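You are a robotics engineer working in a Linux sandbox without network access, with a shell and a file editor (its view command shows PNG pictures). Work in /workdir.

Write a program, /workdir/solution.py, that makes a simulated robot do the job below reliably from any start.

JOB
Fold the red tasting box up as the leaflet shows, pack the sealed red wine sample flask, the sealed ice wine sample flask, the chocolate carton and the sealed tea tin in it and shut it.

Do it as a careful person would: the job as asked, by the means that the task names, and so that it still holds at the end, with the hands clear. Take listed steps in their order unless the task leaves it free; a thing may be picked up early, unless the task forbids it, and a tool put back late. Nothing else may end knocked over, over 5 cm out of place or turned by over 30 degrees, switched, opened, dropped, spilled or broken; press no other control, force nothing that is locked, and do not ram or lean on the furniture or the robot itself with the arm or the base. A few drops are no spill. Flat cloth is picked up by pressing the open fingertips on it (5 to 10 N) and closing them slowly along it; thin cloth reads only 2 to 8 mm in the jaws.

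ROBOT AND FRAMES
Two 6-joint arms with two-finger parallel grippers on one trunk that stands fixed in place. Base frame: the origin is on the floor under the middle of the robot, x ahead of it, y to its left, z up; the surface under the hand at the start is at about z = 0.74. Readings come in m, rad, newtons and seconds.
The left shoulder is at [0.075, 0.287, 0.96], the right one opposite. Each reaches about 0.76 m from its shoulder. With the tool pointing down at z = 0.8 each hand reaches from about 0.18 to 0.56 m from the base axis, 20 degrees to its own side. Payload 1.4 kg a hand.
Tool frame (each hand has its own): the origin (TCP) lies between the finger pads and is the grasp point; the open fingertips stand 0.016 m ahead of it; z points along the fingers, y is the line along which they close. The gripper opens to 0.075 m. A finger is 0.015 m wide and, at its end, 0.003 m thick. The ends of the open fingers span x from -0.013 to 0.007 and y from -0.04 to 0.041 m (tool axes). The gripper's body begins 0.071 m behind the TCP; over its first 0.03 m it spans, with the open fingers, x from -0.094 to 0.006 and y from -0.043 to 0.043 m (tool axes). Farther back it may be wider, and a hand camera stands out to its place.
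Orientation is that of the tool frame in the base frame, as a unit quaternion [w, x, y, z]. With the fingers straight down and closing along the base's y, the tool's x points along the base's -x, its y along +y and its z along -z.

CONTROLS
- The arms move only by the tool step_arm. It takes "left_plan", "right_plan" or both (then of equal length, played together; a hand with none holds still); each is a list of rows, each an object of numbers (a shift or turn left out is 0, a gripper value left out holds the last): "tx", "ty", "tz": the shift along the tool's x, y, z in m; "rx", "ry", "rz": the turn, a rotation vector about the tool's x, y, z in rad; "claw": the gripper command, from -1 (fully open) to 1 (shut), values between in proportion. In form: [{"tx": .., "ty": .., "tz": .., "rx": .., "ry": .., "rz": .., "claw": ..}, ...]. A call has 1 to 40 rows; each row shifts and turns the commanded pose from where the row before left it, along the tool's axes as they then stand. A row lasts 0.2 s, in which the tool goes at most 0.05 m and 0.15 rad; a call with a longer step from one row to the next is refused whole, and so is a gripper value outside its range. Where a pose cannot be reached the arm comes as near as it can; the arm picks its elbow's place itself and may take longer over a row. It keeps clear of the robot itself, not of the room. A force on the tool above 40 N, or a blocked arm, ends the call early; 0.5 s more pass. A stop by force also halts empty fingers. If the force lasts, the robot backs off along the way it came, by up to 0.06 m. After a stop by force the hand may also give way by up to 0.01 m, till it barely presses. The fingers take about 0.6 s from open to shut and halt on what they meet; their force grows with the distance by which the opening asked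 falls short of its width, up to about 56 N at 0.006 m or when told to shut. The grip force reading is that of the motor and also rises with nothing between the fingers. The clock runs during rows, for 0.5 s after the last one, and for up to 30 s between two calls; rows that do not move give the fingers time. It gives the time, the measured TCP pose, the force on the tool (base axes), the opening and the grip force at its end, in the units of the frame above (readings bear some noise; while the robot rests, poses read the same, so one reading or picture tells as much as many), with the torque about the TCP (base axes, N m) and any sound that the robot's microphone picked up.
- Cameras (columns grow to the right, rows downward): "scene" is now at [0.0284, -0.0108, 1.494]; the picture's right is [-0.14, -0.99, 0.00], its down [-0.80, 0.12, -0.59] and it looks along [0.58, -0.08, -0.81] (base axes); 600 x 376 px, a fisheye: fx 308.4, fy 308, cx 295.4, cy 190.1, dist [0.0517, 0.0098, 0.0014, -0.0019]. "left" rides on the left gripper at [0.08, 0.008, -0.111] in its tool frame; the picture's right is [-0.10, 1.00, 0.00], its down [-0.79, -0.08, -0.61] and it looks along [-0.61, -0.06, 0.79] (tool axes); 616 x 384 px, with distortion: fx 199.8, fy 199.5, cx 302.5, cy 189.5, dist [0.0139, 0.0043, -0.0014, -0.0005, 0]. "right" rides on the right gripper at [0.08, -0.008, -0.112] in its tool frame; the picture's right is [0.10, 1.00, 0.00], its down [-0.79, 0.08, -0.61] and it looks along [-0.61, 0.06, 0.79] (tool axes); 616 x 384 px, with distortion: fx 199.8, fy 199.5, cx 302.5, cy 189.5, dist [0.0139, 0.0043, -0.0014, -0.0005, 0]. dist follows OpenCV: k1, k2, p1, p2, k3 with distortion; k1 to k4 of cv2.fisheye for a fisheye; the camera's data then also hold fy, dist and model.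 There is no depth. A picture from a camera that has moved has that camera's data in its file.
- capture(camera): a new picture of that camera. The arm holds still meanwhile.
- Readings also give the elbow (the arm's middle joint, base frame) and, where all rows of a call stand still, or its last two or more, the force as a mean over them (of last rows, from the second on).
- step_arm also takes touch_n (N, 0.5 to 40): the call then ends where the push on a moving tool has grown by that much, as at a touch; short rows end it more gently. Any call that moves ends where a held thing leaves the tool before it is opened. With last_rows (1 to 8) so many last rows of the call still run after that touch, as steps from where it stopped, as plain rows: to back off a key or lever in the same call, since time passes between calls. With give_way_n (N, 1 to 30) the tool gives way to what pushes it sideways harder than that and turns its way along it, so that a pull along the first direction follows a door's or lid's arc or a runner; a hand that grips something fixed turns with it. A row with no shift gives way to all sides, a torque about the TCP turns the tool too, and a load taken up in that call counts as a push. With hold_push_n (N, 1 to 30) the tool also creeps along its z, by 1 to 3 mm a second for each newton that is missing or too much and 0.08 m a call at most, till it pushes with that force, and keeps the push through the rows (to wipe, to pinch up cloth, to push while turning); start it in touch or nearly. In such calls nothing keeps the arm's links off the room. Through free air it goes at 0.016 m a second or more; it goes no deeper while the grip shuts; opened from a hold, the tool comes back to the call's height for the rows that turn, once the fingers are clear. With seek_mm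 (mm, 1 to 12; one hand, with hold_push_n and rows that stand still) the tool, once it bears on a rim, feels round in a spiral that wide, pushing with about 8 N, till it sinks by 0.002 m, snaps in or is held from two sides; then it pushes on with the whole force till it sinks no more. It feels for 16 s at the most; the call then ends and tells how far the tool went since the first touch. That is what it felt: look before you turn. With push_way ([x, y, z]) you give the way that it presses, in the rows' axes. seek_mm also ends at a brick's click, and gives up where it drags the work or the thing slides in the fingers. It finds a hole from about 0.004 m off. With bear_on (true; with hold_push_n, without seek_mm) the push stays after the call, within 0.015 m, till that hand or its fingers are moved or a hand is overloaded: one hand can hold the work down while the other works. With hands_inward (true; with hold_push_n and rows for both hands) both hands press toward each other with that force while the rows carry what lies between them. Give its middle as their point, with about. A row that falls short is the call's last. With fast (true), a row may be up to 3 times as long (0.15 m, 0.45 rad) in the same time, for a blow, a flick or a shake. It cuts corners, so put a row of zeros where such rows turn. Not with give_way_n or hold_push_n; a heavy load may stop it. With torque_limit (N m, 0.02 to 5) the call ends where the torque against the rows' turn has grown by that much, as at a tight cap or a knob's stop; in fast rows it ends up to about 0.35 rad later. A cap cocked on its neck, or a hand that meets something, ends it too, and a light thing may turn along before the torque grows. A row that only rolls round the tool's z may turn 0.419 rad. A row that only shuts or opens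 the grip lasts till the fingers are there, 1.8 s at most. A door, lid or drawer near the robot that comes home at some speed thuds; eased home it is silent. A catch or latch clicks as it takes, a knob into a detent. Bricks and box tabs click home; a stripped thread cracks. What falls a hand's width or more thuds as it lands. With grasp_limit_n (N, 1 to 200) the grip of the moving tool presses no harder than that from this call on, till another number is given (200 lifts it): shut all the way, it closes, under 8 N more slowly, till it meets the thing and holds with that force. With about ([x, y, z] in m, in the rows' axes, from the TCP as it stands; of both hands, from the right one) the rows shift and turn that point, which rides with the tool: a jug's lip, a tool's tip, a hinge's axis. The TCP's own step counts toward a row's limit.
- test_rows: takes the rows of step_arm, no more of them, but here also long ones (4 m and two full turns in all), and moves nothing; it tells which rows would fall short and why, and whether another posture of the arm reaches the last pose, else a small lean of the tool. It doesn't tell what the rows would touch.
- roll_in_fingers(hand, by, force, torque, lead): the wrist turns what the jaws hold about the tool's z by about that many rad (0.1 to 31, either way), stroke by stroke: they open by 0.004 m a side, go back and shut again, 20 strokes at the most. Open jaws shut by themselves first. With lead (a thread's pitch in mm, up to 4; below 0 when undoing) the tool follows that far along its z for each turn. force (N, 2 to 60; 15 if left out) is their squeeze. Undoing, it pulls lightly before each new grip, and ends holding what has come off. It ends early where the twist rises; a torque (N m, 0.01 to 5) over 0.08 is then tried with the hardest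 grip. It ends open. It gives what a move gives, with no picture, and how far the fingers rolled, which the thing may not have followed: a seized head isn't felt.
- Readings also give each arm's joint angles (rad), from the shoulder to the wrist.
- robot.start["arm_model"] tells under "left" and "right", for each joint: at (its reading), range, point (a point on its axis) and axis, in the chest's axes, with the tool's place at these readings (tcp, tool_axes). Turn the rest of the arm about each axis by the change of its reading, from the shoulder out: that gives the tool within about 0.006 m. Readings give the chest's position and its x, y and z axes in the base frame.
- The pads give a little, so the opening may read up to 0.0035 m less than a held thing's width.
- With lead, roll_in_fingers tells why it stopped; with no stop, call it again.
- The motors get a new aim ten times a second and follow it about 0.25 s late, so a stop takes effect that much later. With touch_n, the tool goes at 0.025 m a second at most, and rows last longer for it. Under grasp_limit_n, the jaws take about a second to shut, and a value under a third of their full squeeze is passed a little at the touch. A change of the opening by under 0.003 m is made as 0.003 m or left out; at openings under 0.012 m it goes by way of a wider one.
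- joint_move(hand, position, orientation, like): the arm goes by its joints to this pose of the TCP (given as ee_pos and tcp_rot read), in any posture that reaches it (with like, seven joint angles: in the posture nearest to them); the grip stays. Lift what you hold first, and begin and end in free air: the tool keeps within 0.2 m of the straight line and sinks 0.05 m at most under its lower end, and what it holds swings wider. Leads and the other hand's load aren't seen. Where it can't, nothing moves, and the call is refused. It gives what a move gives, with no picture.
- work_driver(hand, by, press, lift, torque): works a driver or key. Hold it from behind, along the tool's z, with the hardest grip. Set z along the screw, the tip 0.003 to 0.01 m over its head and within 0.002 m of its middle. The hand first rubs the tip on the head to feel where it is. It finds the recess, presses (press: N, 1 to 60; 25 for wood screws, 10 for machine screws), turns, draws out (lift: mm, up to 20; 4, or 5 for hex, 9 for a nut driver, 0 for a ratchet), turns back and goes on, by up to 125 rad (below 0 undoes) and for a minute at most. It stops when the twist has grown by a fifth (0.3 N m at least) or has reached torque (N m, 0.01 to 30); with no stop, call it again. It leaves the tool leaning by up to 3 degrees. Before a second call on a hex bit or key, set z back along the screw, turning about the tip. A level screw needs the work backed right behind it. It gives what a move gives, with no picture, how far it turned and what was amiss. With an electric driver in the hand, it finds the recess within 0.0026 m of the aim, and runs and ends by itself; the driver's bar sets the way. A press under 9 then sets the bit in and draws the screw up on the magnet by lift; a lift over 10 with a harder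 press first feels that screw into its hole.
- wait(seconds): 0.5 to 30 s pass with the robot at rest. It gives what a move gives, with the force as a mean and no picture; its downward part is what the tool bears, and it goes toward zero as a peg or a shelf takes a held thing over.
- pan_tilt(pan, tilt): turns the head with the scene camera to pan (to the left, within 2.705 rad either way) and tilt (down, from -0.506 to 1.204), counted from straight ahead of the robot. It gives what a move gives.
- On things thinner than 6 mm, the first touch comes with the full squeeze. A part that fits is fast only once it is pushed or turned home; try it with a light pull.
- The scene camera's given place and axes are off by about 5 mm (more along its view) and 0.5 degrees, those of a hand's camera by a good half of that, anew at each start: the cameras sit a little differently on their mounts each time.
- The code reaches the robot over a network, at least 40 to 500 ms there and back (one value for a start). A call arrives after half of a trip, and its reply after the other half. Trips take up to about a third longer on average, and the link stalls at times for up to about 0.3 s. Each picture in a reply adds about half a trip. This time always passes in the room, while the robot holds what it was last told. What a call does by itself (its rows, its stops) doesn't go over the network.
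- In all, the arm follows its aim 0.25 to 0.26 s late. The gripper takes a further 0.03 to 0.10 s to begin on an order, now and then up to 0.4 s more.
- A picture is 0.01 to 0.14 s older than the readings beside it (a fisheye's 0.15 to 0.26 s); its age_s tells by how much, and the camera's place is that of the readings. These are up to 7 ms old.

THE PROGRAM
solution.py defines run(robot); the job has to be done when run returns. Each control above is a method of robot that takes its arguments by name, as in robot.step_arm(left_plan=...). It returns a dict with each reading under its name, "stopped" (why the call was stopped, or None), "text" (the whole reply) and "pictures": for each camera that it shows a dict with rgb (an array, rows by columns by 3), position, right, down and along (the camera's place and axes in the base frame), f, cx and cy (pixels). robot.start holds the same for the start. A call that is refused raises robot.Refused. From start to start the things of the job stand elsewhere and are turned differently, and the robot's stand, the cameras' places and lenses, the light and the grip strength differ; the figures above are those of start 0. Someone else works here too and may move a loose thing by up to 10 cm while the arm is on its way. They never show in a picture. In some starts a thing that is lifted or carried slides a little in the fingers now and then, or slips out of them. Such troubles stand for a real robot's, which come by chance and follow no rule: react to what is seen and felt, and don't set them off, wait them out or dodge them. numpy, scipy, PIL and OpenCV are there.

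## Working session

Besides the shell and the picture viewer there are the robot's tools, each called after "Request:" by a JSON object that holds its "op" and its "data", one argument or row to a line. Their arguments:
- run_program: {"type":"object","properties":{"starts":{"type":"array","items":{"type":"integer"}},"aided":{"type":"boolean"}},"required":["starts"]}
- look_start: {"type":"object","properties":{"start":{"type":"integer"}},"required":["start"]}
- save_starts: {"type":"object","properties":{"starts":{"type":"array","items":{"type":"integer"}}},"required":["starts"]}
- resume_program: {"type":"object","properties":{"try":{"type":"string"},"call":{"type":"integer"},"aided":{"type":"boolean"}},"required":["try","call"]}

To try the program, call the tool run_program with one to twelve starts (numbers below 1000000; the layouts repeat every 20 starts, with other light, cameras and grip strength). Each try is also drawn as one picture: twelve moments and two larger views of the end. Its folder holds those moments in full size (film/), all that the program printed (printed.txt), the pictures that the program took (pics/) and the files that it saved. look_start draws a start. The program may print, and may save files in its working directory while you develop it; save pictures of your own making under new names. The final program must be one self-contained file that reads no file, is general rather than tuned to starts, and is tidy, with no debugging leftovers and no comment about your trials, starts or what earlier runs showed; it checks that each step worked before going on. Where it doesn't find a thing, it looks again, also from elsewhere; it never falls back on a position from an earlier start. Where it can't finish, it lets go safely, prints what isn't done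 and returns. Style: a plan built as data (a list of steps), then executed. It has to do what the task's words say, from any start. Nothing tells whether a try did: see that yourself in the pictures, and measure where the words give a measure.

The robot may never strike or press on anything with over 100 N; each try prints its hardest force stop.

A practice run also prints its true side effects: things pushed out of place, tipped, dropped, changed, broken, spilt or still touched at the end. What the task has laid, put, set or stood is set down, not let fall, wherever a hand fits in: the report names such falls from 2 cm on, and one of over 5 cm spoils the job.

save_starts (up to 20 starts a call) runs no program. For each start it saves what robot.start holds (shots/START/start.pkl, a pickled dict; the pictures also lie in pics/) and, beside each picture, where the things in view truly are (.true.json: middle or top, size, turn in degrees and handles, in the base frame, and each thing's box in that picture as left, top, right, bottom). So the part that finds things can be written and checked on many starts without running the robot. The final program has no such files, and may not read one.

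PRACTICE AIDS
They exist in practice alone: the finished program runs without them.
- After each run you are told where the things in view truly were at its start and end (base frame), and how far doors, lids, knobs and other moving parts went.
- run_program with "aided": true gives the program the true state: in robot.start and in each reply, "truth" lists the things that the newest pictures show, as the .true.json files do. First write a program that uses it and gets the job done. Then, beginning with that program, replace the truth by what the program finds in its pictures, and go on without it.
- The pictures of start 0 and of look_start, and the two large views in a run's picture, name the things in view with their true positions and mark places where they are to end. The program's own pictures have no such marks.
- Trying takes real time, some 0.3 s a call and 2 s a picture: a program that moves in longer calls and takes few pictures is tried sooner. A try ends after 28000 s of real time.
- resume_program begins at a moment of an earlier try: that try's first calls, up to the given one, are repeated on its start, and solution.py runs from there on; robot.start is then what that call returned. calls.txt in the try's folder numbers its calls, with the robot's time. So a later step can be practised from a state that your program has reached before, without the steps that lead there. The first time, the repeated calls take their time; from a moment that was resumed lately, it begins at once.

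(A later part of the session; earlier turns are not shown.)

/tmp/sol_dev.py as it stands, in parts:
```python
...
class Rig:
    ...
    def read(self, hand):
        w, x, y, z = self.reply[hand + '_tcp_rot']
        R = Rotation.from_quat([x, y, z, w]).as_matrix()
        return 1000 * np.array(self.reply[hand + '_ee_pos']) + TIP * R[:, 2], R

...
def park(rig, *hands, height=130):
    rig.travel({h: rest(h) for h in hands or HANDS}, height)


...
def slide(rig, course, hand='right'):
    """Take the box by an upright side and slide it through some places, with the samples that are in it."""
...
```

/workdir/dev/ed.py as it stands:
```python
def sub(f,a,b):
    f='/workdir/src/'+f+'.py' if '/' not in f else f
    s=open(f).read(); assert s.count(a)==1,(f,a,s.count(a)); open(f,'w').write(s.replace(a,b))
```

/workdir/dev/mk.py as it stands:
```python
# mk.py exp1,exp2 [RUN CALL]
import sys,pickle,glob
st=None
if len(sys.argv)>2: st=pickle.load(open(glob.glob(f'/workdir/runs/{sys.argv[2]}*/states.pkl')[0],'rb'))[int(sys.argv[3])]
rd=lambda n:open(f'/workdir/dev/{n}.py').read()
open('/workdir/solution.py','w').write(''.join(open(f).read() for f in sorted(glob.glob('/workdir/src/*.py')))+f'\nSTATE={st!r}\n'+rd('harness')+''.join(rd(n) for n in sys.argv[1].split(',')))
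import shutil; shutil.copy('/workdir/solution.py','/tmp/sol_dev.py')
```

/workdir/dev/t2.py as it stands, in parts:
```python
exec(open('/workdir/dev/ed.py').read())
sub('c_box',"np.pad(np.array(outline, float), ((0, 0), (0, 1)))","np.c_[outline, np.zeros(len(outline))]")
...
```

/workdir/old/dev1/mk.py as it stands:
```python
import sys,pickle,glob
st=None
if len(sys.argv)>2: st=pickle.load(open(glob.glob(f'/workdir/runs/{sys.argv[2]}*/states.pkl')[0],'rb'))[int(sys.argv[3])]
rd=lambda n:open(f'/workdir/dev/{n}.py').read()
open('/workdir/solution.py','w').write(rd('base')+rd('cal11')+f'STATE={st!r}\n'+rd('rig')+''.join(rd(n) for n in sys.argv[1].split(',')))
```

```bash
cd /workdir; cat src/f_steps.py src/i_pack.py src/z_run.py
```

```text
# ---------------------------------------------------------------- getting ready

# Poses of the left hand (ahead of the box, to its side, height, yaw, pitch, roll) from which it looks at the blank.
LOOKOUTS = [(20, 170, 130, -45, -15, 0), (-30, 130, 70, 20, -25, 0), (90, 130, 60, -10, -5, -25),
            (30, 170, 60, -10, -15, 15), (20, 110, 60, -60, -35, 0), (-40, 140, 60, -90, -5, 20),
            (20, 140, 60, -100, -10, -12), (40, 140, 70, -135, -10, 15), (0, 150, 90, -60, -15, 0)]


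def park(rig, *hands, height=130):
    rig.travel({h: rest(h) for h in hands or HANDS}, height)


def calibrate(rig):
    """Find the blank, and learn from its outline where the hands truly are."""
    park(rig)
    rig.call('pan_tilt', pan=0, tilt=1.05)
    rig.wait(0.5)
    belief, shot = rig.belief, rig.shoot('scene')
    belief.assume(belief.PLACE, (400, 0, 0), 10)
    belief.search(shot, 240, range(-180, 180, 3))
    if not belief.update(shot, 8):
        raise Failed('the flat box is not to be seen')
    origin = np.clip(belief.box[0], (350, -70, TABLE), (400, 70, TABLE))
    fits = dict.fromkeys(HANDS, 0)
    for *place, yaw, pitch, roll in LOOKOUTS:
        try:
            rig.go({h: [Aim(origin + mirrored(h, place), mirrored(h, down(yaw, pitch, roll)), 0, NO_PUSH)] * 3
                    for h in HANDS}, swing=0.13)
        except OutOfReach:
            continue
        for h in HANDS:
            fits[h] += bool(rig.look(h, 28))
    if min(fits.values()) < 5:
        raise Failed("the hands' cameras do not make out the flat box")
    belief.table, belief.leaflet = survey_table(belief, shot)


def is_inside(rig, spot):
    return beyond('floor', rig.belief.in_box([spot]))[0] < 0


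def sight(rig, name, shot, near, span, yaws=ALL_YAWS):
    """Look for a sample in a shot. If it is there, note the x and y of its body and the way its cap points.
    The evidence for that way adds up for as long as a flask is found where it was thought to be."""
    item, last = ITEMS[name], rig.spots.pop(name, None)
    spot = find_item(rig.belief, shot, item, near, span, 0, yaws)
    rig.say('sight', name[:4], shot.camera, *(() if spot is None else (rig.belief.in_box(spot)[:2].round(), spot[2], round(cap_evidence(rig.belief, shot, item, spot), 2) if item.flask else '')))  # dev
    if spot is None:
        return False
    if item.flask:
        ahead = cap_evidence(rig.belief, shot, item, spot)
        if last is not None and norm((spot - last)[:2]) < 20:
            ahead += rig.evidence[name] * cos(spot[2] - last[2])
        spot[2] += 180 * (ahead < 0)
        rig.evidence[name] = abs(ahead)
    rig.spots[name] = spot
    return True


def middle(item, spot):
    """The middle of a sample, cap included, on the table."""
    return vec(*spot[:2], TABLE) + turn(UP, spot[2]) @ U * item.flask * CAP / 2


def footprint(item, spot):
    """Points round a sample, cap included, on the table."""
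    half = vec(item.length + item.flask * CAP, item.width, 0) / 2 - item.corner * (U + V)
    rays = np.array([turn(UP, angle) @ U for angle in range(10, 360, 20)])
    return middle(item, spot) + (np.sign(rays) * half + item.corner * rays) @ turn(UP, spot[2]).T


def recognise(rig, shots, creases):
    """Fit the box to a shot of the head camera and any closer ones: with these creases as they are thought to be, and
    as the red in the pictures suggests. The fit that covers the red best is kept. If none holds, search the table."""
    belief, fits = rig.belief, []

    def revise():
        return any([belief.revise(shots, POSTURES[crease]) for crease in creases])

    def fit():
        holds = 2 * sum(bool(rig.learn(shot, 10)) for shot in reversed(shots)) > len(shots)
        if holds:
            fits.append((sum(belief.cover(shot, [{}])[0] for shot in shots), belief.x.copy(), belief.P.copy()))
        return holds

    belief.loosen(4)
    for crease in {c for name in creases for c in lineage(name)}:
        belief.expect(crease, belief.angles[crease], 7 if crease in creases else 4)
    rig.measured(creases)  # dev
    x, P = belief.x.copy(), belief.P.copy()
    fit()
    for searches in range(3):
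        belief.x, belief.P = x.copy(), P.copy()
        for k in range(searches):
            rig.say('FAILED fit: searching')  # dev
            if k:
                revise()
            belief.search(shots[0], 140, range(-90, 91, 3))
        if (revise() or searches) and fit() and revise():
            fit()
        if fits:
            _, belief.x, belief.P = max(fits, key=lambda entry: entry[0])
            rig.cheat()  # dev
            rig.tell(','.join(creases))  # dev
            return
    belief.x, belief.P = x, P
    raise Failed('the box does not look as it should')


def survey(rig, creases=()):
    """Take the hands out of the way and find the box again with the head camera. Gives the shot."""
    park(rig)
    shot = rig.shoot('scene')
    recognise(rig, [shot], creases)
    return shot


def measure(rig, creases):
    """Look at the box with all cameras, for the angles of some creases."""
    origin = np.clip(rig.belief.box[0], (330, -100, TABLE), (420, 100, TABLE))
    rig.travel({h: Aim(origin + mirrored(h, (-30, 185, 100)), mirrored(h, down(-10)), 0, NO_PUSH) for h in HANDS}, 100)
    recognise(rig, [rig.shoot(camera) for camera in ('scene', *HANDS)], creases)


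def locate(rig, name, shot):
    """Find a sample in a shot of the head camera, or else with its hand's camera from a few places over the table.
    From the last of these it sees under the open lid."""
    hand, origin = ITEMS[name].hand, rig.belief.box[0]
    if sight(rig, name, shot, (430, origin[1] + 200 * SIGN[hand]), 330):
        return
    for x, y, span in (320, 0, 150), (300, 240, 150), (480, 240, 150), (480, 0, 150), (380, 400, 150), (480, 370, 300):
        above = vec(x, origin[1] + y * SIGN[hand], TABLE)
        rig.travel({hand: rig.lifted(hand, Aim(above, down(), OPEN, NO_PUSH), 150)})
        if sight(rig, name, rig.shoot(hand), above - 40 * U, span):
            return
    raise Failed(f'the {name} is nowhere to be seen')


def locate_all(rig):
    """Find the samples that are not yet in the box."""
    shot = survey(rig)
    for name in ITEMS:
        if name not in rig.spots or not is_inside(rig, rig.spots[name]):
            locate(rig, name, shot)


# ---------------------------------------------------------------- making room

# Where the box is best folded (x, y, yaw), and what it and the fingers then take up of the table, in the box frame.
BENCH, MIDDLE = vec(375, 0, 0), vec(340, 0, 0)
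ELBOW_ROOM = bounds(np.array([(u, s * v) for u, v in ((-190, 165), (-20, 185), (50, 185), (220, 158), (292, 105))
                              for s in (1, -1)]))


def relative(place, points):
    """Points of the base frame in the frame of a box at this place."""
    return (points - vec(*place[:2], TABLE)) @ turn(UP, place[2])


def sweep_gaps(course, points):
    """The gaps between some points and the flat blank, all along a course."""
    places = np.vstack([np.linspace(a, b, 6) for a, b in zip(course, course[1:])])
    return np.array([min(beyond(name, relative(place, points)).min() for name in PANELS) for place in places])


def leaflet_gap(rig, place):
    """The gap between the leaflet and the flat blank at a place."""
    return away_from(rig.belief.leaflet, RIM[::3] @ turn(UP, place[2]).T + place).min()


def choose_bench(rig):
    """Choose where to fold the box and by what course to slide it there, clear of the leaflet and the flasks."""
    flasks = np.vstack([footprint(item, rig.spots[name]) for name, item in ITEMS.items() if item.flask])

    def cost(place):
        crowding = max(0, 12 - leaflet_gap(rig, place)) + max(0, -away_from(ELBOW_ROOM, relative(place, flasks)).min())
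        return norm((place - BENCH) / [10, 70, 7]) ** 2 + crowding

    start = rig.belief.place
    bench = min(BENCH + np.mgrid[-40:21:5, -140:41:5, -9:10:3].reshape(3, -1).T, key=cost)

    def course(detour):
        return [start, (start + bench) / 2 + detour, bench]

    def ease(detour):
        return (np.minimum(sweep_gaps(course(detour), flasks), 6).sum()
                + 5 * min(leaflet_gap(rig, course(detour)[1]), 10) - norm(detour) / 10)

    rig.course = course(max(np.mgrid[-30:31:15, -60:1:15, 0:1].reshape(3, -1).T, key=ease))
    rig.say('course', *np.round(rig.course), 'cost', round(cost(bench), 1), 'gaps', sweep_gaps(rig.course, flasks).round()[[0, 2, 5, 8, 11]], round(leaflet_gap(rig, bench)))  # dev


def room_beside(rig, points):
    """How far points lie from where the blank will slide and be folded."""
    return min(sweep_gaps(rig.course, points).min() - 10, away_from(ELBOW_ROOM, relative(rig.course[-1], points)).min())


def is_at(rig, place):
    return (np.abs(rig.belief.place - place) < [9, 7, 3]).all()


# ---------------------------------------------------------------- packing

GRIP_HEIGHT = 7
# A sample's place in the box: u and v of its middle, which way it lies, and the spans of u and v within which it is
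# clear of the lid's flaps and of the samples that follow.
Berth = namedtuple('Berth', 'u v yaw bay')
BERTHS = {'red wine flask': Berth(5, 65, 0, [(-56, 70), (39, 102)]),
          'ice wine flask': Berth(5, 16, 0, [(-56, 70), (-8, 102)]),
          'chocolate carton': Berth(-17, -54, 90, [(-56, 11), (-102, 102)]),
          'tea tin': Berth(37, -46, 0, [(-56, 74), (-102, 102)])}


def grip_room(rig, hand, aim):
    """How much room the joints, the elbow's bend and the card leave a hand there."""
    q, balls, free = rig.posture(hand, aim)
    return min(free, 30 * (q[2] - 0.3), 3 + card_clearance(rig.belief.angles, rig.belief.in_box(balls[0])), 15)


def grasp(rig, name, yaw, pitch):
    """The open fingers on both sides of a sample."""
    item, spot = ITEMS[name], rig.spots[name]
    if item.length != item.width:
        yaw = spot[2] + 180 * round((yaw - spot[2]) / 180)
    play = 9 if is_inside(rig, spot) else 22
    return Aim(vec(*spot[:2], TABLE + GRIP_HEIGHT), down(yaw, pitch), item.width + play, NO_PUSH)


def best_way(rig, name, goal):
    """The yaw and pitch that best suit both where a sample lies and goal(yaw, pitch), and the room that they leave."""
    item, spot = ITEMS[name], rig.spots[name]

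    def room(way):
        start, end = grasp(rig, name, *way), goal(*way)
        end = end._replace(tip=end.tip + end.R @ start.R.T @ (vec(*spot[:2], TABLE) - middle(item, spot)))
        return min(grip_room(rig, item.hand, aim) for aim in (start, end)) - abs(way[1]) / 10 + cos(way[0]) / 2

    yaws = spot[2] + np.arange(0, 360, 30 if item.length == item.width else 180)
    way = max(((yaw, pitch) for yaw in yaws for pitch in range(-40, 46, 5)), key=room)
    rig.say('way', way, round(room(way)))  # dev
    return way, room(way)


def pick_up(rig, name, way):
    """Take a sample by its sides, looking at it again at each stage of the way down."""
    item, hand, planned = ITEMS[name], ITEMS[name].hand, rig.spots[name]

    def shift_seen_from(height):
        if norm((rig.spots[name] - planned)[:2]) > 15 and grip_room(rig, hand, grasp(rig, name, *way)) < 0:
            raise Failed(f'the {name} has been moved to an awkward place')
        rig.go({hand: [rig.lifted(hand, grasp(rig, name, *way), height)]}, step=20)
        rig.settle(hand, within=2.5, tries=1)
        before = rig.spots[name]
        if not sight(rig, name, rig.shoot(hand), before, 36, before[2] + vec(0, -12, 12)):
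            raise Failed(f'the {name} has moved')
        return norm((rig.spots[name] - before)[:2])

    rig.travel({hand: rig.lifted(hand, grasp(rig, name, *way), 85)})
    if not sight(rig, name, rig.shoot(hand), rig.spots[name], 120):
        raise Failed(f'the {name} is no longer where it was')
    if not any(shift_seen_from(item.height + 14) < 7 for _ in range(3)) or shift_seen_from(GRIP_HEIGHT) > 12:
        raise Failed(f'the {name} does not stay in its place')
    rig.go({hand: [rig.aim[hand]._replace(width=0)] * 2}, grasp_limit_n=10)
    if abs(rig.width(hand) - item.width) > 6:
        raise Failed(f'the fingers have missed the {name}')
    rig.load = {hand: rig.aim[hand]}


def lengthwise(R):
    """The level direction in which a sample lies between fingers with these tool axes."""
    return np.cross(R[:, 1], UP)


def carry(rig, name, goal, entry=0):
    """Pick a sample up and set its middle down where the fingertips of goal(yaw, pitch) are.
    Till it is just over the other samples, it comes down beside that place by the shift entry."""
    item, hand = ITEMS[name], ITEMS[name].hand
    way = best_way(rig, name, goal)[0]
    pick_up(rig, name, way)
    tip, R = rig.tool(hand)
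    height, sense = tip[2] - TABLE, np.sign(turn(UP, rig.spots.pop(name)[2])[:, 0] @ lengthwise(R))
    rig.travel({hand: rig.lifted(hand, goal(*way)._replace(width=0), 75)}, 75)
    shot = rig.shoot(hand)
    rig.belief.loosen(4)
    rig.learn(shot, 12)
    (tip, R), aim = rig.tool(hand), goal(*way)
    yaws = bearing(*sense * lengthwise(aim.R)[:2]) + vec(0, -10, 10)
    held = find_item(rig.belief, shot, item, tip, 18, tip[2] - TABLE - GRIP_HEIGHT, yaws)
    offset = sense * item.flask * CAP / 2 + (0 if held is None else (held - tip) @ lengthwise(R))
    rig.say('held', None if held is None else round(offset - sense * item.flask * CAP / 2), 'sense', sense, 'height', round(height, 1))  # dev
    place = aim._replace(tip=aim.tip - offset * lengthwise(aim.R), width=0)
    beside = place._replace(tip=place.tip + entry)
    rig.go({hand: [rig.lifted(hand, beside, 66)]})
    rig.settle(hand)
    rig.go({hand: [rig.lifted(hand, beside, 36), rig.lifted(hand, place, 34)]}, step=12)
    rig.settle(hand, tries=1)
    rig.go({hand: [place, place._replace(wrench=vec(0, 0, -3, 0, 0, 0))]}, step=10)
    if rig.tool(hand)[0][2] - place.tip[2] > height - GRIP_HEIGHT + (7.5 if rig.attempt > 1 else 4.5):
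        raise Failed(f'the {name} does not go down')
    rig.load, opened = {}, place._replace(width=aim.width)
    rig.go({hand: [place] + [opened] * 3})
    rig.go({hand: [rig.lifted(hand, opened, 85)]}, step=15, grasp_limit_n=200)
    shot = rig.shoot(hand)
    rig.belief.loosen(3)
    rig.learn(shot, 12)
    rig.spots[name] = vec(*place.tip[:2], yaws[0])
    if not sight(rig, name, shot, place.tip, 24, yaws):
        raise Failed(f'the {name} is not to be seen where it was put')


def is_aside(rig, name):
    return name in rig.spots and room_beside(rig, footprint(ITEMS[name], rig.spots[name])) > -8 * ITEMS[name].flask


def set_aside(rig, name):
    """Move a sample to a free and handy place near by, out of the way of the folding."""
    locate_all(rig)
    item, spot = ITEMS[name], rig.spots[name]
    others = np.vstack([footprint(ITEMS[other], where) for other, where in rig.spots.items() if other != name])

    def merit(place):
        outline = footprint(item, place)
        room = min(room_beside(rig, outline), -away_from(rig.belief.table, outline).max(),
                   cdist(outline, others).min() - 15)
        awkward = max(0, abs(place[0] - 390) - 60) + max(0, abs(place[1]) - 400)
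        return min(room, 25) - awkward / 10 - norm((place - spot)[:2]) / 30 - (place[2] != spot[2])

    place = max((vec(x, y * SIGN[item.hand], yaw) for x in range(300, 521, 20) for y in range(60, 561, 15)
                 for yaw in (spot[2], 0)), key=merit)
    rig.say('aside', place, round(merit(place)))  # dev
    carry(rig, name, lambda yaw, pitch: Aim(middle(item, place) + GRIP_HEIGHT * UP, down(yaw if place[2] else 0, pitch),
                                            item.width + 20, NO_PUSH))


def room_over(rig, name, place, height=130):
    """The gap between a sample, with the air over it up to this height, and the card of a box at this place."""
    outline = relative(place, footprint(ITEMS[name], rig.spots[name]))
    balls = [(u, v, z, 0) for u, v, _ in outline for z in range(10, height, 12)]
    return card_clearance(rig.belief.angles, np.array(balls))


def is_covered(rig, name):
    """Whether the lid or a wall keeps the hand from a sample on the table."""
    room = np.inf if is_inside(rig, rig.spots[name]) else room_over(rig, name, rig.belief.place)
    return room < 10 or (room < 30 and best_way(rig, name, partial(grasp, rig, name))[1] < -2)


def uncover(rig, name):
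    """Slide the tray away from a sample, set that aside, and slide the tray back."""
    locate_all(rig)
    home, loose = rig.belief.place, [other for other, spot in rig.spots.items() if not is_inside(rig, spot)]

    def merit(shift):
        gaps = [room_over(rig, other, home + part * shift, 25) for other in loose for part in (0.5, 1)]
        room = min(10, room_over(rig, name, home + shift) - 35, leaflet_gap(rig, home + shift), *gaps)
        return room - norm(shift / [10, 20, 5])

    slide(rig, [home + max(np.mgrid[-30:31:15, -120:121:20, -20:21:10].reshape(3, -1).T, key=merit)])
    set_aside(rig, name)
    slide(rig, [home])


def is_packed(rig, name):
    """Whether a sample lies in its bay, or after some tries at least nearly so."""
    if name not in rig.spots:
        return False
    outline = rig.belief.in_box(footprint(ITEMS[name], rig.spots[name]))[:, :2]
    low, high = np.transpose(BERTHS[name].bay)
    return np.maximum(low - outline, outline - high).max() < (8 if rig.attempt > 1 else 0)


def pack(rig, name):
    """Put a sample in its berth, by way of a handier place if no one grip suits both ends."""
    u, v, yaw, _ = BERTHS[name]

    def berth(_, pitch):
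        return rig.pose((u, v, CARD + GRIP_HEIGHT), down(yaw, pitch), ITEMS[name].width + 8)

    locate(rig, name, survey(rig))
    if is_packed(rig, name):
        return
    if is_covered(rig, name):
        uncover(rig, name)
    elif best_way(rig, name, berth)[1] < 0:
        set_aside(rig, name)
    carry(rig, name, berth, rig.belief.box[1] @ vec(u, v, 0) * -0.2)
    rig.tell(name)  # dev


# ---------------------------------------------------------------- the job

def folded(crease, least):
    """The test that a crease stays at some angle. It asks a degree less after each further try."""
    return lambda rig: rig.belief.angles[crease] >= least - rig.attempt


def is_poised(rig):
    """The back wall is far enough ahead of the lid for the wings to clear the back ears when that is drawn over."""
    back, lid = lid_angles(rig)
    return lid < back / 2 + 8 + 2 * rig.attempt


def is_shut(rig):
    back, lid = lid_angles(rig)
    return back > 82 and back + lid > 176


# A step: what it is for, what does it and with which arguments, what tells that it is done (None: having run),
# which creases are looked at afterward, and which earlier steps are seen to again before it is tried again.
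Step = namedtuple('Step', 'purpose act arguments done watch needs', defaults=((), None, (), ()))
LID_READY = [
    Step('bring the tray to the middle', slide, ([MIDDLE],), partial(is_at, place=MIDDLE)),
    *(Step(f'fold the {h} wing in', fold_lid_flap, (h, f'{h} wing', WING), folded(f'{h} wing', 85.5),
           ['lid', f'{h} wing']) for h in HANDS),
    Step('fold the tuck in', fold_lid_flap, ('right', 'tuck', TUCK), folded('tuck', 52), ['lid', 'tuck']),
    Step('straighten the lid', fold_lid_flap, ('left', 'left wing', FOLDED_WING), is_poised, ['lid', 'tuck']),
    Step('spread the sides', spread_sides)]
PLAN = [
    Step('find the flat box', calibrate),
    Step('find the samples', locate_all),
    Step('choose where to fold the box', choose_bench),
    *(Step(f'set the {name} aside', set_aside, (name,), partial(is_aside, name=name))
      for name, item in ITEMS.items() if not item.flask),
    Step('fold the right side up', raise_side, ('right',), folded('right side', 72), ['right side']),
    Step('slide the box into place', slide_to_bench, (), lambda rig: is_at(rig, rig.course[-1])),
    Step('find the samples again', locate_all),
    *(Step(f'take the {name} out of the way', set_aside, (name,), partial(is_aside, name=name)) for name in ITEMS),
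    Step('fold the left side up', raise_side, ('left',), folded('left side', 72), ['left side']),
    *(Step(f'fold the {h} {end} ear in', fold_ear, (h, end), folded(f'{h} {end} ear', least), [f'{h} {end} ear'])
      for h in HANDS for end, least in EAR_RESTS.items()),
    Step('fold the front wall up', tip_tray, ('front wall', TIPS_FORWARD, 200, 380), folded('front wall', 28),
         ['front wall']),
    Step('roll the inner wall in and press its tabs home', close_front, ('left',), is_latched,
         ['inner wall', 'right side']),
    Step('fold the back wall up', tip_tray, ('back wall', TIPS_BACK, 18, 345), folded('back wall', 26), ['back wall']),
    *(Step(f'pack the {name}', pack, (name,), partial(is_packed, name=name)) for name in ITEMS),
    *LID_READY,
    Step('shut the lid', shut_lid, ('left',), is_shut, ['lid', 'tuck', 'left wing', 'right wing'], LID_READY)]


def let_go(rig):
    """Put back a sample that is still held, stop pressing, open the fingers and lift both hands."""
    for hand, origin in rig.load.items():
        if rig.width(hand) > 15:
            rig.travel({hand: rig.lifted(hand, origin, 40)})
            rig.go({hand: [origin]}, step=12)
    rig.load = {}
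    rig.go({h: [Aim(*rig.tool(h), min(rig.width(h) + 14, OPEN), NO_PUSH)] * 3 for h in HANDS}, gap=-np.inf)
    up = {h: rig.lifted(h, rig.aim[h], 85) for h in HANDS}
    rig.go_any([{h: [aim._replace(R=turn(U, -SIGN[h] * lean) @ aim.R)] for h, aim in up.items()}
                for lean in (0, 10, 20)], step=15, grasp_limit_n=200)
    for hand in HANDS:
        rig.pin(hand)
    rig.show(*HANDS, tag='pinned')  # dev


def carry_out(rig, step, tries=5):
    """Work at a step till it is done. After a mishap, let go and take stock before trying again."""
    mishap, rig.attempt = None, 0
    for attempt in range(tries + 1):
        try:
            if mishap:
                let_go(rig)
                survey(rig, step.watch)
                mishap = None
            if attempt and step.watch:
                measure(rig, step.watch)
            if step.done and step.done(rig):
                return
            if attempt < tries:
                for earlier in step.needs if attempt else ():
                    carry_out(rig, earlier, 2)
                rig.say(f'== #{rig.calls} {step.purpose} {attempt or ""}')  # dev
                rig.attempt = attempt
                step.act(rig, *step.arguments)
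                if not step.done:
                    return
        except (Failed, rig.robot.Refused) as error:
            mishap = error
            rig.say(f'#{rig.calls} MISHAP {error}')  # dev
    raise Failed(mishap or f'{tries} tries did not do it')


def run(robot):
    rig = Rig(robot)
    for index, step in enumerate(PLAN):
        try:
            carry_out(rig, step)
        except Failed as error:
            print(f'Could not {step.purpose}: {error}.')
            print('Not done:', '; '.join(later.purpose for later in PLAN[index:]))
            for withdraw in (let_go, park):
                with suppress(Failed, robot.Refused):
                    withdraw(rig)
            return
    print('The box is folded, packed and shut.')
```

```bash
cd /workdir; python3 - <<'EOF'
exec(open('/workdir/dev/ed.py').read())
sub('i_pack', """    slide(rig, [home])

""", """    slide(rig, [home])
    park(rig)

""")
EOF
cat dev/dryall.sh; python3 dev/mk.py e9; (sh dev/dryall.sh 0 1 2 3 4 5 6 7 8 9 10 11 12 13 14 15 16 17 18 19 > /tmp/dry.txt 2>&1; tail -60 /tmp/dry.txt | cut -c1-200)
```

```text
export OMP_NUM_THREADS=1 OPENBLAS_NUM_THREADS=1
(echo ${@:-$(seq 0 19)}) | tr ' ' '\n' | xargs -P2 -n1 python3 /workdir/dev/dry.py | sed -E 's/File "solution.py", line [0-9]+, in (run|main|carry_out)( \/ )?//g' | sort -n | cut -c1-330
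0  sim s 729
1  sim s 689
2  sim s 683
3  sim s 705
4  sim s 654
5  sim s 698
6  sim s 693
7  sim s 667
8  sim s 669
9  sim s 699
10  sim s 689
11  sim s 693
12  sim s 656
13  sim s 689
14  sim s 693
15  sim s 672
16  sim s 679
17  sim s 722
18  sim s 688
19  sim s 685
```

```bash
cd /workdir; cat src/g_fold.py src/h_lid.py
```

```text
# ---------------------------------------------------------------- folding

class Hold:
    """A fingertip that keeps the box down, at that one of some places and in that posture in which it has
    most room beside the other hand's work."""

    def __init__(self, rig, hand, places, work, force):
        self.rig, self.hand = rig, hand
        busy = np.hstack([rig.posture(OTHER[hand], aim)[1] for aim in work])

        def room(choice):
            _, balls, free = rig.posture(hand, rig.pose(*choice, 0, force=force))
            arm = rig.belief.in_box(balls[0])
            return min(free, clearance(balls, busy), 3 * card_clearance(rig.belief.angles, arm[arm[:, 2] > 25]) - 10)

        choices = [(vec(*place, 2), mirrored(hand, turn(U, roll) @ down(yaw, pitch))) for place in places
                   for yaw in (20, -15, -50, -90, -125) for pitch in (0, -20, -35) for roll in (0, -25)]
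        self.place, self.R = max(choices, key=room)
        rig.say('hold', self.place, self.R[:, 0], self.R[:, 2], round(room((self.place, self.R))))  # dev
        self.spot = rig.pose(self.place, self.R, 0)
        self.above = rig.pose(self.place + 10 * UP, self.R, 0)

    def take(self, force):
        self.spot = self.rig.pose(self.place, self.R, 0)
        self.rig.go({self.hand: [self.press(0), self.press(force)]}, step=8)

    def press(self, force, against=(0, 0, 0)):
        return self.spot._replace(wrench=np.r_[self.rig.belief.box[1] @ against - force * UP, 0, 0, 0])


class Side:
    """A side that lies on the table, as worked on at this u and pitch with the flat back of its hand's shut fingers."""

    def __init__(self, rig, hand, u, pitch):
        self.rig, self.hand, self.name, self.length = rig, hand, hand + ' side', 51
        self.hinge, self.out, self.R = PANELS[self.name].hinge + u * U, PANELS[self.name].out, down(0, pitch)
        self.touch = vec(6 * (pitch < 0), -2 * SIGN[hand], 0)

    @property
    def angle(self):
        return self.rig.belief.angles[self.name]

    def ray(self, angle):
        return self.out * cos(angle) + UP * sin(angle)

    def leaning(self, place, lean, force=(0, 0, 0)):
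        """The leading fingertip at a place given from the crease, the hand leaning over the side (below 0: away)."""
        return self.rig.pose(self.hinge + place, turn(np.cross(self.out, UP), lean) @ self.R, 0, self.touch, force)

    def pose(self, place, lean, force=(0, 0, 0)):
        """The same, with as nearly this lean as the arm can take."""
        aims = [self.leaning(place, lean + change, force) for change in sorted(range(-15, 16, 3), key=abs)]
        return next((aim for aim in aims if self.rig.posture(self.hand, aim)[2] > 4), aims[0])

    def extremes(self):
        """The poses between which the work lies."""
        return [self.leaning(reach * self.ray(angle), lean, -push * self.ray(angle - 15))
                for reach, angle, lean, push in ((60, 0, -10, 0), (51, 52, 22, 9), (38, 145, -30, 0))]

    def room(self):
        return min(25, *(self.rig.posture(self.hand, aim)[2] for aim in self.extremes()))


def take_position(rig, side, hold):
    """Hold the box down with one hand, bring the other beside the side's edge and look."""
    beside = side.pose(side.out * (side.length + 10) + 10 * UP, 15)
    rig.travel({side.hand: beside, hold.hand: hold.above})
    rig.settle(*HANDS, within=2.5, tries=1)
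    hold.take(12)
    rig.check(side.hand)


def prise(rig, side, hold, push=12):
    """Get a side's edge off the table: press on it toward the crease and take it up by friction."""
    out, length = side.out, side.length
    for _ in range(5):
        if side.angle > 9:
            return
        rig.go({side.hand: [side.pose(out * (length + 7) + 3 * UP, 15), side.pose(out * (length + 5), 15, -2 * UP),
                            *(side.pose(out * length, 15, -force * out - 2 * UP) for force in (3, push))],
                hold.hand: [hold.press(14)] * 3 + [hold.press(14, 0.7 * push * out)]}, step=5)
        arc = [(0, 1), (3, 1), (7, 1), (12, 1), (19, 1), (28, 0.95), (38, 0.9), (48, 0.8), (58, 0.6)]
        rig.go({side.hand: [side.pose(length * side.ray(a), 15 + 0.15 * a,
                                      min(2.5, 1 + 0.3 * a) * side.ray(a + 90) - push * part * side.ray(a))
                            for a, part in arc],
                hold.hand: [hold.press(14, 0.7 * push * part * cos(a) * out) for a, part in arc]}, step=20)
        rig.go({side.hand: [side.pose((length + 9) * side.ray(42), 15), side.pose(out * (length + 10) + 14 * UP, 15)],
                hold.hand: [hold.press(10)]})
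        rig.belief.expect(side.name, 16, 12)
        rig.belief.loosen(2)
        rig.look(side.hand, 12)
        rig.look(hold.hand, 8)
        rig.tell('prise')  # dev
    raise Failed(f'the {side.name} does not come off the table')


def overfold(rig, side, hold, to, seconds):
    """Go under a raised side, bend it this far over and keep it there while the crease sets."""
    length, start = side.length, side.angle

    def under(angle, push):
        lean = np.interp(angle, [10, 50], [-10, -30])
        place = length * side.ray(angle) - 13 * side.ray(max(angle, 85 + lean))
        return side.pose(vec(*place[:2], max(place[2], 0) + 1), lean, push * side.ray(angle + 90))

    first = under(start, 0)
    path = [first._replace(tip=first.tip + rig.belief.box[1] @ side.out * 9)]
    path += [under(a, np.interp(a, [start, start + 25], [1, 2.5])) for a in np.linspace(start, to, 10)]
    rig.go({side.hand: path + [under(to, 4)], hold.hand: [hold.press(10)]}, step=13)
    rig.wait(seconds)
    rig.go({side.hand: [side.pose((length - 10) * side.ray(a), -30) for a in (to - 25, 100, 60)]}, step=20)
    rig.belief.expect(side.name, 0.6 * to, 8)


def raise_side(rig, hand):
    """Fold the side next to this hand up. If that has failed before, a sample may have got in the way."""
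    if rig.attempt:
        locate_all(rig)
        for name, item in ITEMS.items():
            if item.hand == hand and not is_aside(rig, name):
                set_aside(rig, name)
    ways = [(0, 0), (-25, 0), (25, 0), (40, 0), (-40, 0), (-30, -12)]
    side = max((Side(rig, hand, *way) for way in ways), key=Side.room)
    rig.say('side', side.hinge, side.touch, round(side.room()))  # dev
    places = [(side.hinge[0] + 5, -v * SIGN[hand]) for v in (38, 20)]
    hold = Hold(rig, OTHER[hand], places, side.extremes()[1:], 8 * side.out - 14 * UP)
    take_position(rig, side, hold)
    prise(rig, side, hold)
    overfold(rig, side, hold, 143, 6)


def pinching(direction, flip):
    """Tool axes, as on the flat blank, of fingers that pinch a panel and point this way along it."""
    along = vec(cos(direction), sin(direction), 0)
    return np.c_[np.cross(flip * UP, along), flip * UP, along]


def on_side(hand, angle, u, height, pitch):
    """The place and tool axes of a hand that pinches the side next to it, which stands at this angle."""
    s = SIGN[hand]
    R, shift = placed({hand + ' side': angle})[hand + ' side']
    return R @ vec(u, s * (106 + height), 0) + shift, R @ pinching(-s * (90 + pitch), -s)


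def slide(rig, course, hand='right'):
    """Take the box by an upright side and slide it through some places, with the samples that are in it."""
    def grip(pitch, place, width=0, height=31, lift=0):
        point, R = on_side(hand, rig.belief.angles[hand + ' side'], 0, height, pitch)
        return Aim(vec(*place[:2], TABLE + lift) + turn(UP, place[2]) @ point, turn(UP, place[2]) @ R, width, NO_PUSH)

    def room(pitch):
        return min(20, *(rig.posture(hand, grip(pitch, place, 24, 66))[2] for place in (rig.belief.place, *course)))

    pitch = max((0, -10, 10, -20, -30), key=room)
    rig.travel({hand: grip(pitch, rig.belief.place, 24, 66), OTHER[hand]: rest(OTHER[hand])})
    rig.check(hand)
    start, end = rig.belief.place, course[-1]
    rig.go({hand: [grip(pitch, start, 24, 56), grip(pitch, start, 24)]}, step=15)
    rig.settle(hand, within=2.5, tries=1)
    rig.pinch({hand: grip(pitch, start)})
    rig.go({hand: [grip(pitch, place, lift=2) for place in course]}, step=12, swing=0.07)
    rig.settle(hand, within=3)
    rig.go({hand: [grip(pitch, end, 20)] * 3 + [grip(pitch, end, 20, 85)]})
    rig.spots.update({name: end + turn(UP, end[2] - start[2]) @ (spot - start)
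                      for name, spot in rig.spots.items() if is_inside(rig, spot)})
    rig.belief.assume(Belief.PLACE, end, 1)
    rig.check(hand, 6)
    rig.tell('slid')  # dev


def slide_to_bench(rig):
    course, rig.course = rig.course[1:], rig.course[-1:] * 2
    slide(rig, course)


# For the ears at each end: the u at which they are pinched, by the hand's yaw, and the least angle at which they have
# to stay. A back ear that is not square would dig into the back wall.
EAR_GRIPS = {'back': {0: 104, 180: 110}, 'front': {0: -104, 180: -92}}
EAR_RESTS = {'back': 86.5, 'front': 74}


def fold_ear(rig, hand, end):
    """Pinch an ear and turn it in as far as the wrist goes. Its side is kept short of upright, or the ear would jam."""
    s, side, ear = SIGN[hand], hand + ' side', f'{hand} {end} ear'
    start = rig.belief.angles[ear]

    def grip(way, angle, width=0, lift=0):
        R, shift = placed({side: min(rig.belief.angles[side], 84), ear: angle})[ear]
        place = R @ vec(EAR_GRIPS[end][way[0]], s * (133 + lift), 0) + shift
        return rig.pose(place, R @ turn(U, -90 * s) @ down(*way), width)

    def farthest(way):
        angle = start
        while angle < 152 and rig.posture(hand, grip(way, angle, 28 * (angle == start)))[2] > 0:
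            angle += 3
        return angle - 3

    way = max(((yaw, pitch) for pitch in (0, -8, 8, -16, 16, -24) for yaw in EAR_GRIPS[end]),
              key=lambda way: farthest(way) - abs(way[1]) / 2)
    most = farthest(way)
    rig.say(ear, way, most)  # dev
    stroke = [grip(way, a) for a in np.linspace(start, most, int((most - start) / 7) + 2)]
    hold = Hold(rig, OTHER[hand], [(190, -50 * s), (150, -85 * s), (-5, -55 * s)], stroke[::4], -6 * UP)
    rig.travel({hand: grip(way, start, 24, 32), hold.hand: hold.above})
    hold.take(6)
    rig.check(hand)
    rig.go({hand: [grip(way, start, 24, 20), grip(way, start, 24)]}, step=15)
    rig.settle(hand, within=2.5, tries=1)
    rig.pinch({hand: grip(way, start)})
    rig.go({hand: [grip(way, a) for a in (*np.arange(start, most, 7), most)]}, swing=0.135)
    rig.wait(5)
    back = 0.58 * most
    release = [grip(way, back, 20)] * 3 + [grip(way, back, 20, 36)]
    rig.go({hand: [grip(way, a) for a in np.arange(most, back, -7)] + release}, swing=0.135)
    rig.belief.expect(ear, back, 8)


# Ways to tip the tray: how far, the hands' pitch and lean, the x to which the crease slides, and by which tilt.
TIPS_FORWARD = [(72, pitch, 86, 400, 56) for pitch in (15, 22)]
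TIPS_BACK = [(most, -52, lean, 240, most) for most in (85, 80) for lean in (96, 94, 92)]


def tip_tray(rig, wall, ways, squeeze, end_x):
    """Take the tray by both sides and tip it onto a wall, so that the table folds that wall up.
    Of the ways to do it, the first that leaves the arms room is taken."""
    hinge, out, x = PANELS[wall].hinge, PANELS[wall].out, rig.belief.box[0][0]

    def grip(hand, way, tilt, width=0, lift=0, push=0, base=0):
        _, pitch, lean, crease_x, there = way
        place, R = on_side(hand, rig.belief.angles[hand + ' side'] if width else lean, 25 * out[0], 31 + lift, pitch)
        tipped = turn(np.cross(UP, out), tilt)
        place = hinge + tipped @ (place - hinge)
        place[0] += base + (crease_x - x - hinge[0] - base) * (1 - cos(min(tilt, there))) / (1 - cos(there))
        return rig.pose(place, tipped @ R, width, force=-push * UP)

    def both(stages, **options):
        rig.go({h: [grip(h, way, *stage) for stage in stages] for h in HANDS}, **options)

    def room(way):
        stages = [(0, 24, 35), *zip(np.linspace(0, way[0], 7)), (way[0], 0, 0, 3),
                  (0, 0, 0, 0, moved), (0, 20, 0, 0, moved)]
        postures = [[rig.posture(h, grip(h, way, *stage)) for h in HANDS] for stage in stages]
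        return min(min(6, left[2], right[2], clearance(left[1], right[1]) - 7) for left, right in postures)

    shifts = end_x - x - np.arange(0, 100, 2)
    moved = next((shift for shift in shifts if leaflet_gap(rig, rig.belief.place + shift * U) > 4), 0)
    way = max(ways, key=room)
    angle = way[0]
    rig.say('tip', way, round(room(way)), round(moved))  # dev
    rig.travel({h: grip(h, way, 0, 24, 35) for h in HANDS})
    rig.check('left')
    rig.look('right')
    both([(0, 24, 25), (0, 24)], step=15)
    rig.settle(*HANDS, within=2.5, tries=1)
    tilts = np.linspace(0, angle, 15)
    rig.pinch({h: grip(h, way, 0) for h in HANDS}, grasp_limit_n=min(squeeze + 8 * rig.attempt, 200))
    both([(a, 0, 0, -0.5) for a in tilts] + [(angle, 0, 0, 3)])
    rig.wait(5)
    both([(a, 0, 0, 0, moved) for a in [*tilts[::-1], 0]] + [(0, 20, 0, 0, moved)] * 3)
    both([(0, 20, 40, 0, moved)], grasp_limit_n=200)
    rig.belief.x[Belief.PLACE] += rig.belief.box[1] @ U * moved
    rig.belief.expect(wall, 36, 6)


# The stages of the roll: the front wall's angle, the inner wall's to it, the hand's lean, the grip's width, the push.
ROLLING = [(0, 0, -5, 0, 0), (60, 8, -15, 0, 1), (80, 22, -20, 20, 1.5), (90, 35, -25, 44, 2), (92, 60, -25, 44, 3),
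           (92, 90, -20, 44, 4), (91, 115, -10, 40, 4), (90, 140, 0, 32, 3)]


def expect_square(rig):
    for crease in (*lineage('inner wall'), *lineage('left front ear'), *lineage('right front ear')):
        rig.belief.expect(crease, 90, 1)


def astride_front(rig, hand, v, z, width):
    return rig.pose(mirrored(hand, (-63, v, z)), mirrored(hand, down(-90, -27)), width)


def roll_front(rig, hand):
    """Push the front wall up against a side that the other hand keeps upright, roll the inner wall over the ears
    with one finger while the other backs the front wall, and pinch the two together. The fingers stay astride them."""
    s, v, other = SIGN[hand], 26 * SIGN[hand], OTHER[hand]
    R0 = mirrored(hand, down(-90, -22))
    ahead = np.sign(R0[0, 1]) * V

    def at(wall, roll, lean, width, push=0, off=0):
        R, shift = placed({'front wall': wall, 'wall top': roll / 2, 'inner wall': roll / 2})['inner wall']
        edge = R @ vec(-171.5, v, -2) + shift + off * vec(-R[0, 2], 0, max(-R[2, 2], 0))
        aims = [rig.pose(edge + 15 * turn(V, max(wall + roll, 104 + angle)) @ U, turn(V, angle) @ R0, width,
                         ahead * width / 2, push * R[:, 2]) for angle in range(lean, lean + 31, 3)]
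        return next((aim for aim in aims if rig.posture(hand, aim)[2] > 4), aims[0])

    def side(angle, width, lift=0, push=0):
        return rig.pose(*on_side(other, angle, 22, 29 + lift, 5), width, force=push * vec(0, s * 0.5, -1))

    def backed(z, width, lean=0, push=0):
        return rig.pose((-66, v, z), turn(V, lean) @ R0, width, -ahead * max(width, 6) / 2, -push * UP)

    angles = rig.belief.angles
    wall, roll, now = angles['front wall'], angles['wall top'] + angles['inner wall'], angles[other + ' side']
    first = sum(w + r < wall + roll + 15 for w, r, *_ in ROLLING[1:-1])
    stages = [(wall, roll, *ROLLING[first][2:4], 0, off) for off in (12, 0)]
    stages += [(max(w, wall), max(r, roll), *how) for w, r, *how in ROLLING[first + 1:]]
    rig.say('leans', [round(bearing(-a.R[2, 2], -a.R[0, 2])) for a in (at(*stage) for stage in stages)])  # dev
    rig.travel({hand: at(*stages[0]), other: side(now, 24, 35)}, 110)
    rig.check(other)
    rig.go({other: [side(now, 24, 30)]})
    rig.settle(other, within=2.5, tries=1)
    rig.go({other: [side(now, 24)]}, step=15)
    rig.pinch({other: side(90, 0)})
    rig.go({other: [side(92, 0, 0, 6)]})
    rig.belief.expect(other + ' side', 91, 2)
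    rig.check(hand)
    rig.descend(hand, [at(*stage) for stage in stages], 12)
    rig.descend(hand, [backed(4, 26, 0, 10)], 12)
    rig.go({hand: [backed(7, 24), backed(8, 14)]}, step=12)
    rig.go({hand: [backed(8, 0, -3), backed(8, 0, -8), backed(8, 0)]}, step=12)
    rig.wait(2)
    expect_square(rig)
    rig.go({hand: [astride_front(rig, hand, 26, 10, 14)] * 3 + [astride_front(rig, hand, 66, 12, 14)]}, step=12)
    rig.go({other: [side(90, 20)] * 3 + [side(90, 20, 40)]})


def close_front(rig, hand):
    """Roll the inner wall in. Pinch it lightly, to bring its tabs over their slots, and press it till they click."""
    other, pinch = OTHER[hand], partial(astride_front, rig, hand, 66)

    def press(z, force=0):
        R = turn(V, 8) @ mirrored(other, down(-10, 0, -8))
        return rig.pose(mirrored(other, (-62, 62, z)), R, 0, force=-force * UP)

    if is_rolled(rig):
        rig.travel({hand: pinch(68, 30), other: press(66)})
        rig.check(hand)
        rig.descend(hand, [pinch(58, 30), pinch(36, 30)], 15)
        rig.descend(hand, [pinch(12, 30)], 15)
    else:
        roll_front(rig, hand)
        rig.travel({other: press(66)})
    rig.settle(hand)
    rig.go({hand: [rig.aim[hand]._replace(width=0)] * 2}, grasp_limit_n=8)
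    rig.check(other)
    rig.go({other: [press(60)]})
    rig.settle(other)
    rig.go({other: [press(53, 20)]})
    rig.go({hand: [pinch(12, 24)] * 2})
    for force in (24, 28):
        if rig.clicks < 2:
            rig.go({other: [press(53, force)]})
    rig.go({hand: [pinch(80, 24)]}, grasp_limit_n=200)
    rig.go({other: [press(53), press(85)]})
    expect_square(rig)


def is_rolled(rig):
    angles = rig.belief.angles
    return angles['front wall'] > 78 and angles['wall top'] + angles['inner wall'] > 160


def is_latched(rig):
    """Tabs that have been pressed a few times and keep the wall rolled are home, even if no click was heard."""
    return is_rolled(rig) and (rig.clicks >= 2 or rig.attempt >= 2)


# ---------------------------------------------------------------- the lid

# How a flap of the lid is folded: where the left hand would pinch it, which ways the fingers may point along it, at
# which angles the back wall and the lid may be meanwhile, how far it is bent, for how many seconds, the angles of
# the lid and the flap while the back wall is raised afterward, by how much the lid is pulled to keep it straight,
# how far the open fingers may push the lid down, and by what angle they then lead it nearer before they shut.
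Flap = namedtuple('Flap', 'spot ways lids angle seconds raised pull sink lead')
WING = Flap((196, 126, 0), (108, 116, 124, 132, 140), [(45, 42), (50, 47)], 152, 20, (32, 92), 0, 35, 0)
TUCK = Flap((262, 15, 0), (131, 140), [(45, 15), (45, 10)], 110, 8, (22, 48), 6, 15, 15)
# A wing that is already folded serves as a handle to straighten the lid.
FOLDED_WING = Flap((180, 126, 0), (108, 104), [(52, -2)], 100, 12, (2, 100), 0, 0, 0)
# With its elbow straighter than this (rad), an arm strays too far to hold a flap without buckling the lid.
BENT_ELBOW = 0.72
# The angles of the back wall and of the open lid when they are left to themselves.
LID_AT_REST = (42, 22)
# The way of the fingertip that pushes the tuck in and lowers it: u, z, the hand's lean, the grip's width, the push.
TUCKING = [(-63, 106, -1, 50, 0), (-57, 96, -10, 47, 0.6), (-50, 87, -15, 47, 1.2), (-44, 81, -16, 47, 1.7),
           (-47, 59, -17, 50, 1.3), (-53, 52, -14, 54, 0.9)]


def lid_angles(rig):
    return rig.belief.angles['back wall'], rig.belief.angles['lid']


def fold_lid_flap(rig, hand, name, flap):
    """Pinch a wing or the tuck, and turn it in as far as the wrist goes, with the lid where that is farthest.
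    Then raise the back wall by it, so that this comes up readily when the lid is drawn over."""
    s, other, start = SIGN[hand], OTHER[hand], rig.belief.angles[name]
    above, astride = (46, 35, flap.sink, 0), (46, 0, flap.sink, 0)

    def grip(way, back, lid, angle, width=0, away=0, sink=0, pull=flap.pull):
        places = placed({'back wall': back, 'lid': lid, name: angle})
        R, shift = places[name]
        shift = shift + places['lid'][0] @ vec(pull, 0, -sink * sin(angle - start))
        return rig.pose(R @ mirrored(hand, flap.spot) + shift, R @ pinching(-s * way, -s), width, away * UP)

    def reaches(*stage):
        q, _, freedom = rig.posture(hand, grip(*stage))
        return freedom > 0 and q[2] > BENT_ELBOW

    def span(choice):
        way, bent = choice
        least = next((a for a in start + np.arange(0, 51, 5)
                      if all(reaches(way, *lid_angles(rig), a, *how) for how in (above, astride, ()))), None)
        most = next((a for a in range(flap.angle, 80, -2) if reaches(way, *bent, a)), 0)
        return vec(0, 0) if least is None else vec(most, least)

    way, bent = max(((way, bent) for way in flap.ways for bent in flap.lids), key=lambda choice: span(choice) @ [4, -1])
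    most, least = span((way, bent))
    if not most:
        raise OutOfReach(f'the {hand} hand cannot reach the {name}')
    rig.say(name, way, bent, most, round(least))  # dev
    press = [rig.pose((-25, -96 * s, z), mirrored(other, down(0, 0, -60)), 0, force=-force * UP)
             for z, force in ((64, 0), (51, 0), (51, 8))]
    rig.travel({hand: grip(way, *lid_angles(rig), least, *above), other: press[0]}, 110)
    rig.go({other: press[1:]}, step=8)
    rig.check(hand)
    rig.settle(hand, within=2.5, tries=1)
    first, upright = vec(*lid_angles(rig), least), vec(*bent, max(80, least + 15))
    sprung = max(start + 5, 0.62 * most)
    nearer = first + flap.lead * vec(0.7, 0.3, -1)
    rig.go({hand: [grip(way, *first, *astride)]}, step=15)
    rig.go({hand: [grip(way, *nearer, 30, 0, flap.sink / 2, 0)]}, step=12)
    rig.pinch({hand: grip(way, *nearer, pull=0)})
    stages = [*np.linspace(nearer, upright, 6), *np.linspace(upright, (*bent, most), 8)[1:]]
    rig.go({hand: [grip(way, *stage) for stage in stages]}, step=15)
    rig.wait(flap.seconds)
    rig.go({hand: [grip(way, *bent, a) for a in np.linspace(most, sprung, 8)]}, step=15)
    highest = 87 if rig.belief.angles[other + ' wing'] > 45 else 60
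    raised = (next((a for a in range(highest, 45, -3) if reaches(way, a, *flap.raised)), 45), *flap.raised)
    rig.go({hand: [grip(way, *stage) for stage in np.linspace((*bent, sprung), raised, 6)]}, step=15)
    rig.wait(6)
    rig.go({hand: [grip(way, *stage) for stage in np.linspace(raised, (*LID_AT_REST, sprung), 6)]}, step=15)
    rig.go({hand: [grip(way, *LID_AT_REST, sprung, 24, away) for away in (0, 0, 0, 45)]}, step=15)
    for crease, angle in zip(('back wall', 'lid', name), (*LID_AT_REST, sprung - 3)):
        rig.belief.expect(crease, angle, 6)


def spread_sides(rig):
    """Push both sides out as far as the ears let them go, to make room for the wings."""
    def at(hand, v, z, push=0):
        return rig.pose(mirrored(hand, (-20, v, z)), mirrored(hand, down(20, 0, 3)), 0, force=push * SIGN[hand] * V)

    rig.travel({h: at(h, 91, 64) for h in HANDS})
    rig.check('left')
    stages = [(91, 40), (103, 40), (103, 40, 3), (103, 40, 3), (103, 40, 3), (103, 40), (91, 40), (91, 80)]
    rig.go({h: [at(h, *stage) for stage in stages] for h in HANDS}, step=10)


def ray(angle):
    return vec(cos(angle), 0, sin(angle))


class Fork:
    """A hand astride the lid's front crease, with the far finger for the lid and the near one for the tuck."""

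    def __init__(self, rig, hand):
        self.rig, self.hand = rig, hand

    def near(self, u, z, lean, width, force=(0, 0, 0), finger=-1):
        """The near fingertip at a place, with the hand leaning away from the robot (below 0: toward it)."""
        R = mirrored(self.hand, down(-90, -28))
        return self.rig.pose((u, 10 * SIGN[self.hand], z), turn(V, lean) @ R, width,
                             finger * np.sign(R[0, 1]) * width / 2 * V, force)

    def far(self, u, z, lean, width=OPEN, force=(0, 0, 0)):
        return self.near(u, z, lean, width, force, 1)

    def on_lid(self, back, lid, lean, width=OPEN, off=(0, 0, 0)):
        """The far finger behind the lid, as deep as leaves the tuck clear of the palm."""
        depth = min(27, 55 - 45 * sin(back + lid + self.rig.belief.angles['tuck']))
        crease = vec(66, 0, 1) + 52 * ray(back) + 121.2 * ray(back + lid)
        u, _, z = crease - depth * ray(max(back + lid, 90 - lean)) + off
        return self.far(u, z, lean, width)


def shut_lid(rig, hand):
    """Draw the lid over. While the other hand backs the box, come down on the tuck, push it in and lower it behind
    the front wall. Then press the lid down, and leave straight upward, in case it springs open."""
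    s, other, fork = SIGN[hand], OTHER[hand], Fork(rig, hand)

    def backing(u, z, force=0):
        R = turn(V, 16 - z / 7) @ mirrored(other, down(-97, -38))
        return rig.pose((u, (18 - 0.7 * z) * s, z), R, 0, force=-force * UP)

    lookout = rig.pose((-10, -200 * s, 130), mirrored(other, down(-75, -35)), OPEN)
    rig.travel({hand: fork.on_lid(*lid_angles(rig), -10, off=(18, 0, 72)), other: lookout}, 130)
    rig.check(hand)
    back, lid = lid_angles(rig)
    rig.go({hand: [fork.on_lid(back, lid, -10, off=18 * U)]}, step=20)
    rig.settle(hand, within=2.5, tries=1)
    stages = [*np.linspace((back, lid, -10), (max(back, 70), max(lid, 30), -5), 4),
              (90, max(lid, 40), -5), (90, max(lid, 50), 3)]
    try:
        rig.descend(hand, [fork.on_lid(*stage) for stage in stages], 8)
        rig.belief.expect('back wall', 89, 3)
        rig.belief.expect('lid', stages[-1][1] - 2, 5)
        rig.check(other, 4)
        rig.look(hand)
        rig.tell('drawn')  # dev
        if rig.belief.angles['back wall'] < 84 or sum(lid_angles(rig)) < 132:
            raise Failed('the lid does not come over freely')
        rig.go({other: [backing(130, 100), backing(110, 30), backing(84, 10)]}, step=20)
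        rig.settle(*HANDS, within=2.5, tries=1)
        rig.go({other: [backing(62, 9), backing(62, 9), backing(62, 2), backing(62, 2, 8)]}, step=5)
        rig.descend(hand, [fork.on_lid(90, 58, 15, width) for width in (OPEN, 50, 50, 50)], 8)
        rig.descend(hand, [fork.near(u, z, lean, width, push * U) for u, z, lean, width, push in TUCKING], 5)
        rig.descend(hand, [fork.far(-9, 59, 0), fork.far(-11, 54, 1), fork.far(-11, 54, 1, force=-UP)], 4)
        rig.wait(12)
    finally:
        for crease, angle in zip(('back wall', 'lid'), LID_AT_REST):
            rig.belief.expect(crease, angle + 6, 7)
        if rig.at(other)[2] < 50:
            rig.go({other: [backing(75, 8), backing(110, 30), backing(130, 100), lookout]}, step=20)
        rig.go({hand: [rig.lifted(hand, rig.aim[hand], 205)]}, step=15)
    for crease in ('back wall', 'lid', 'tuck'):
        rig.belief.expect(crease, 90, 4)
```

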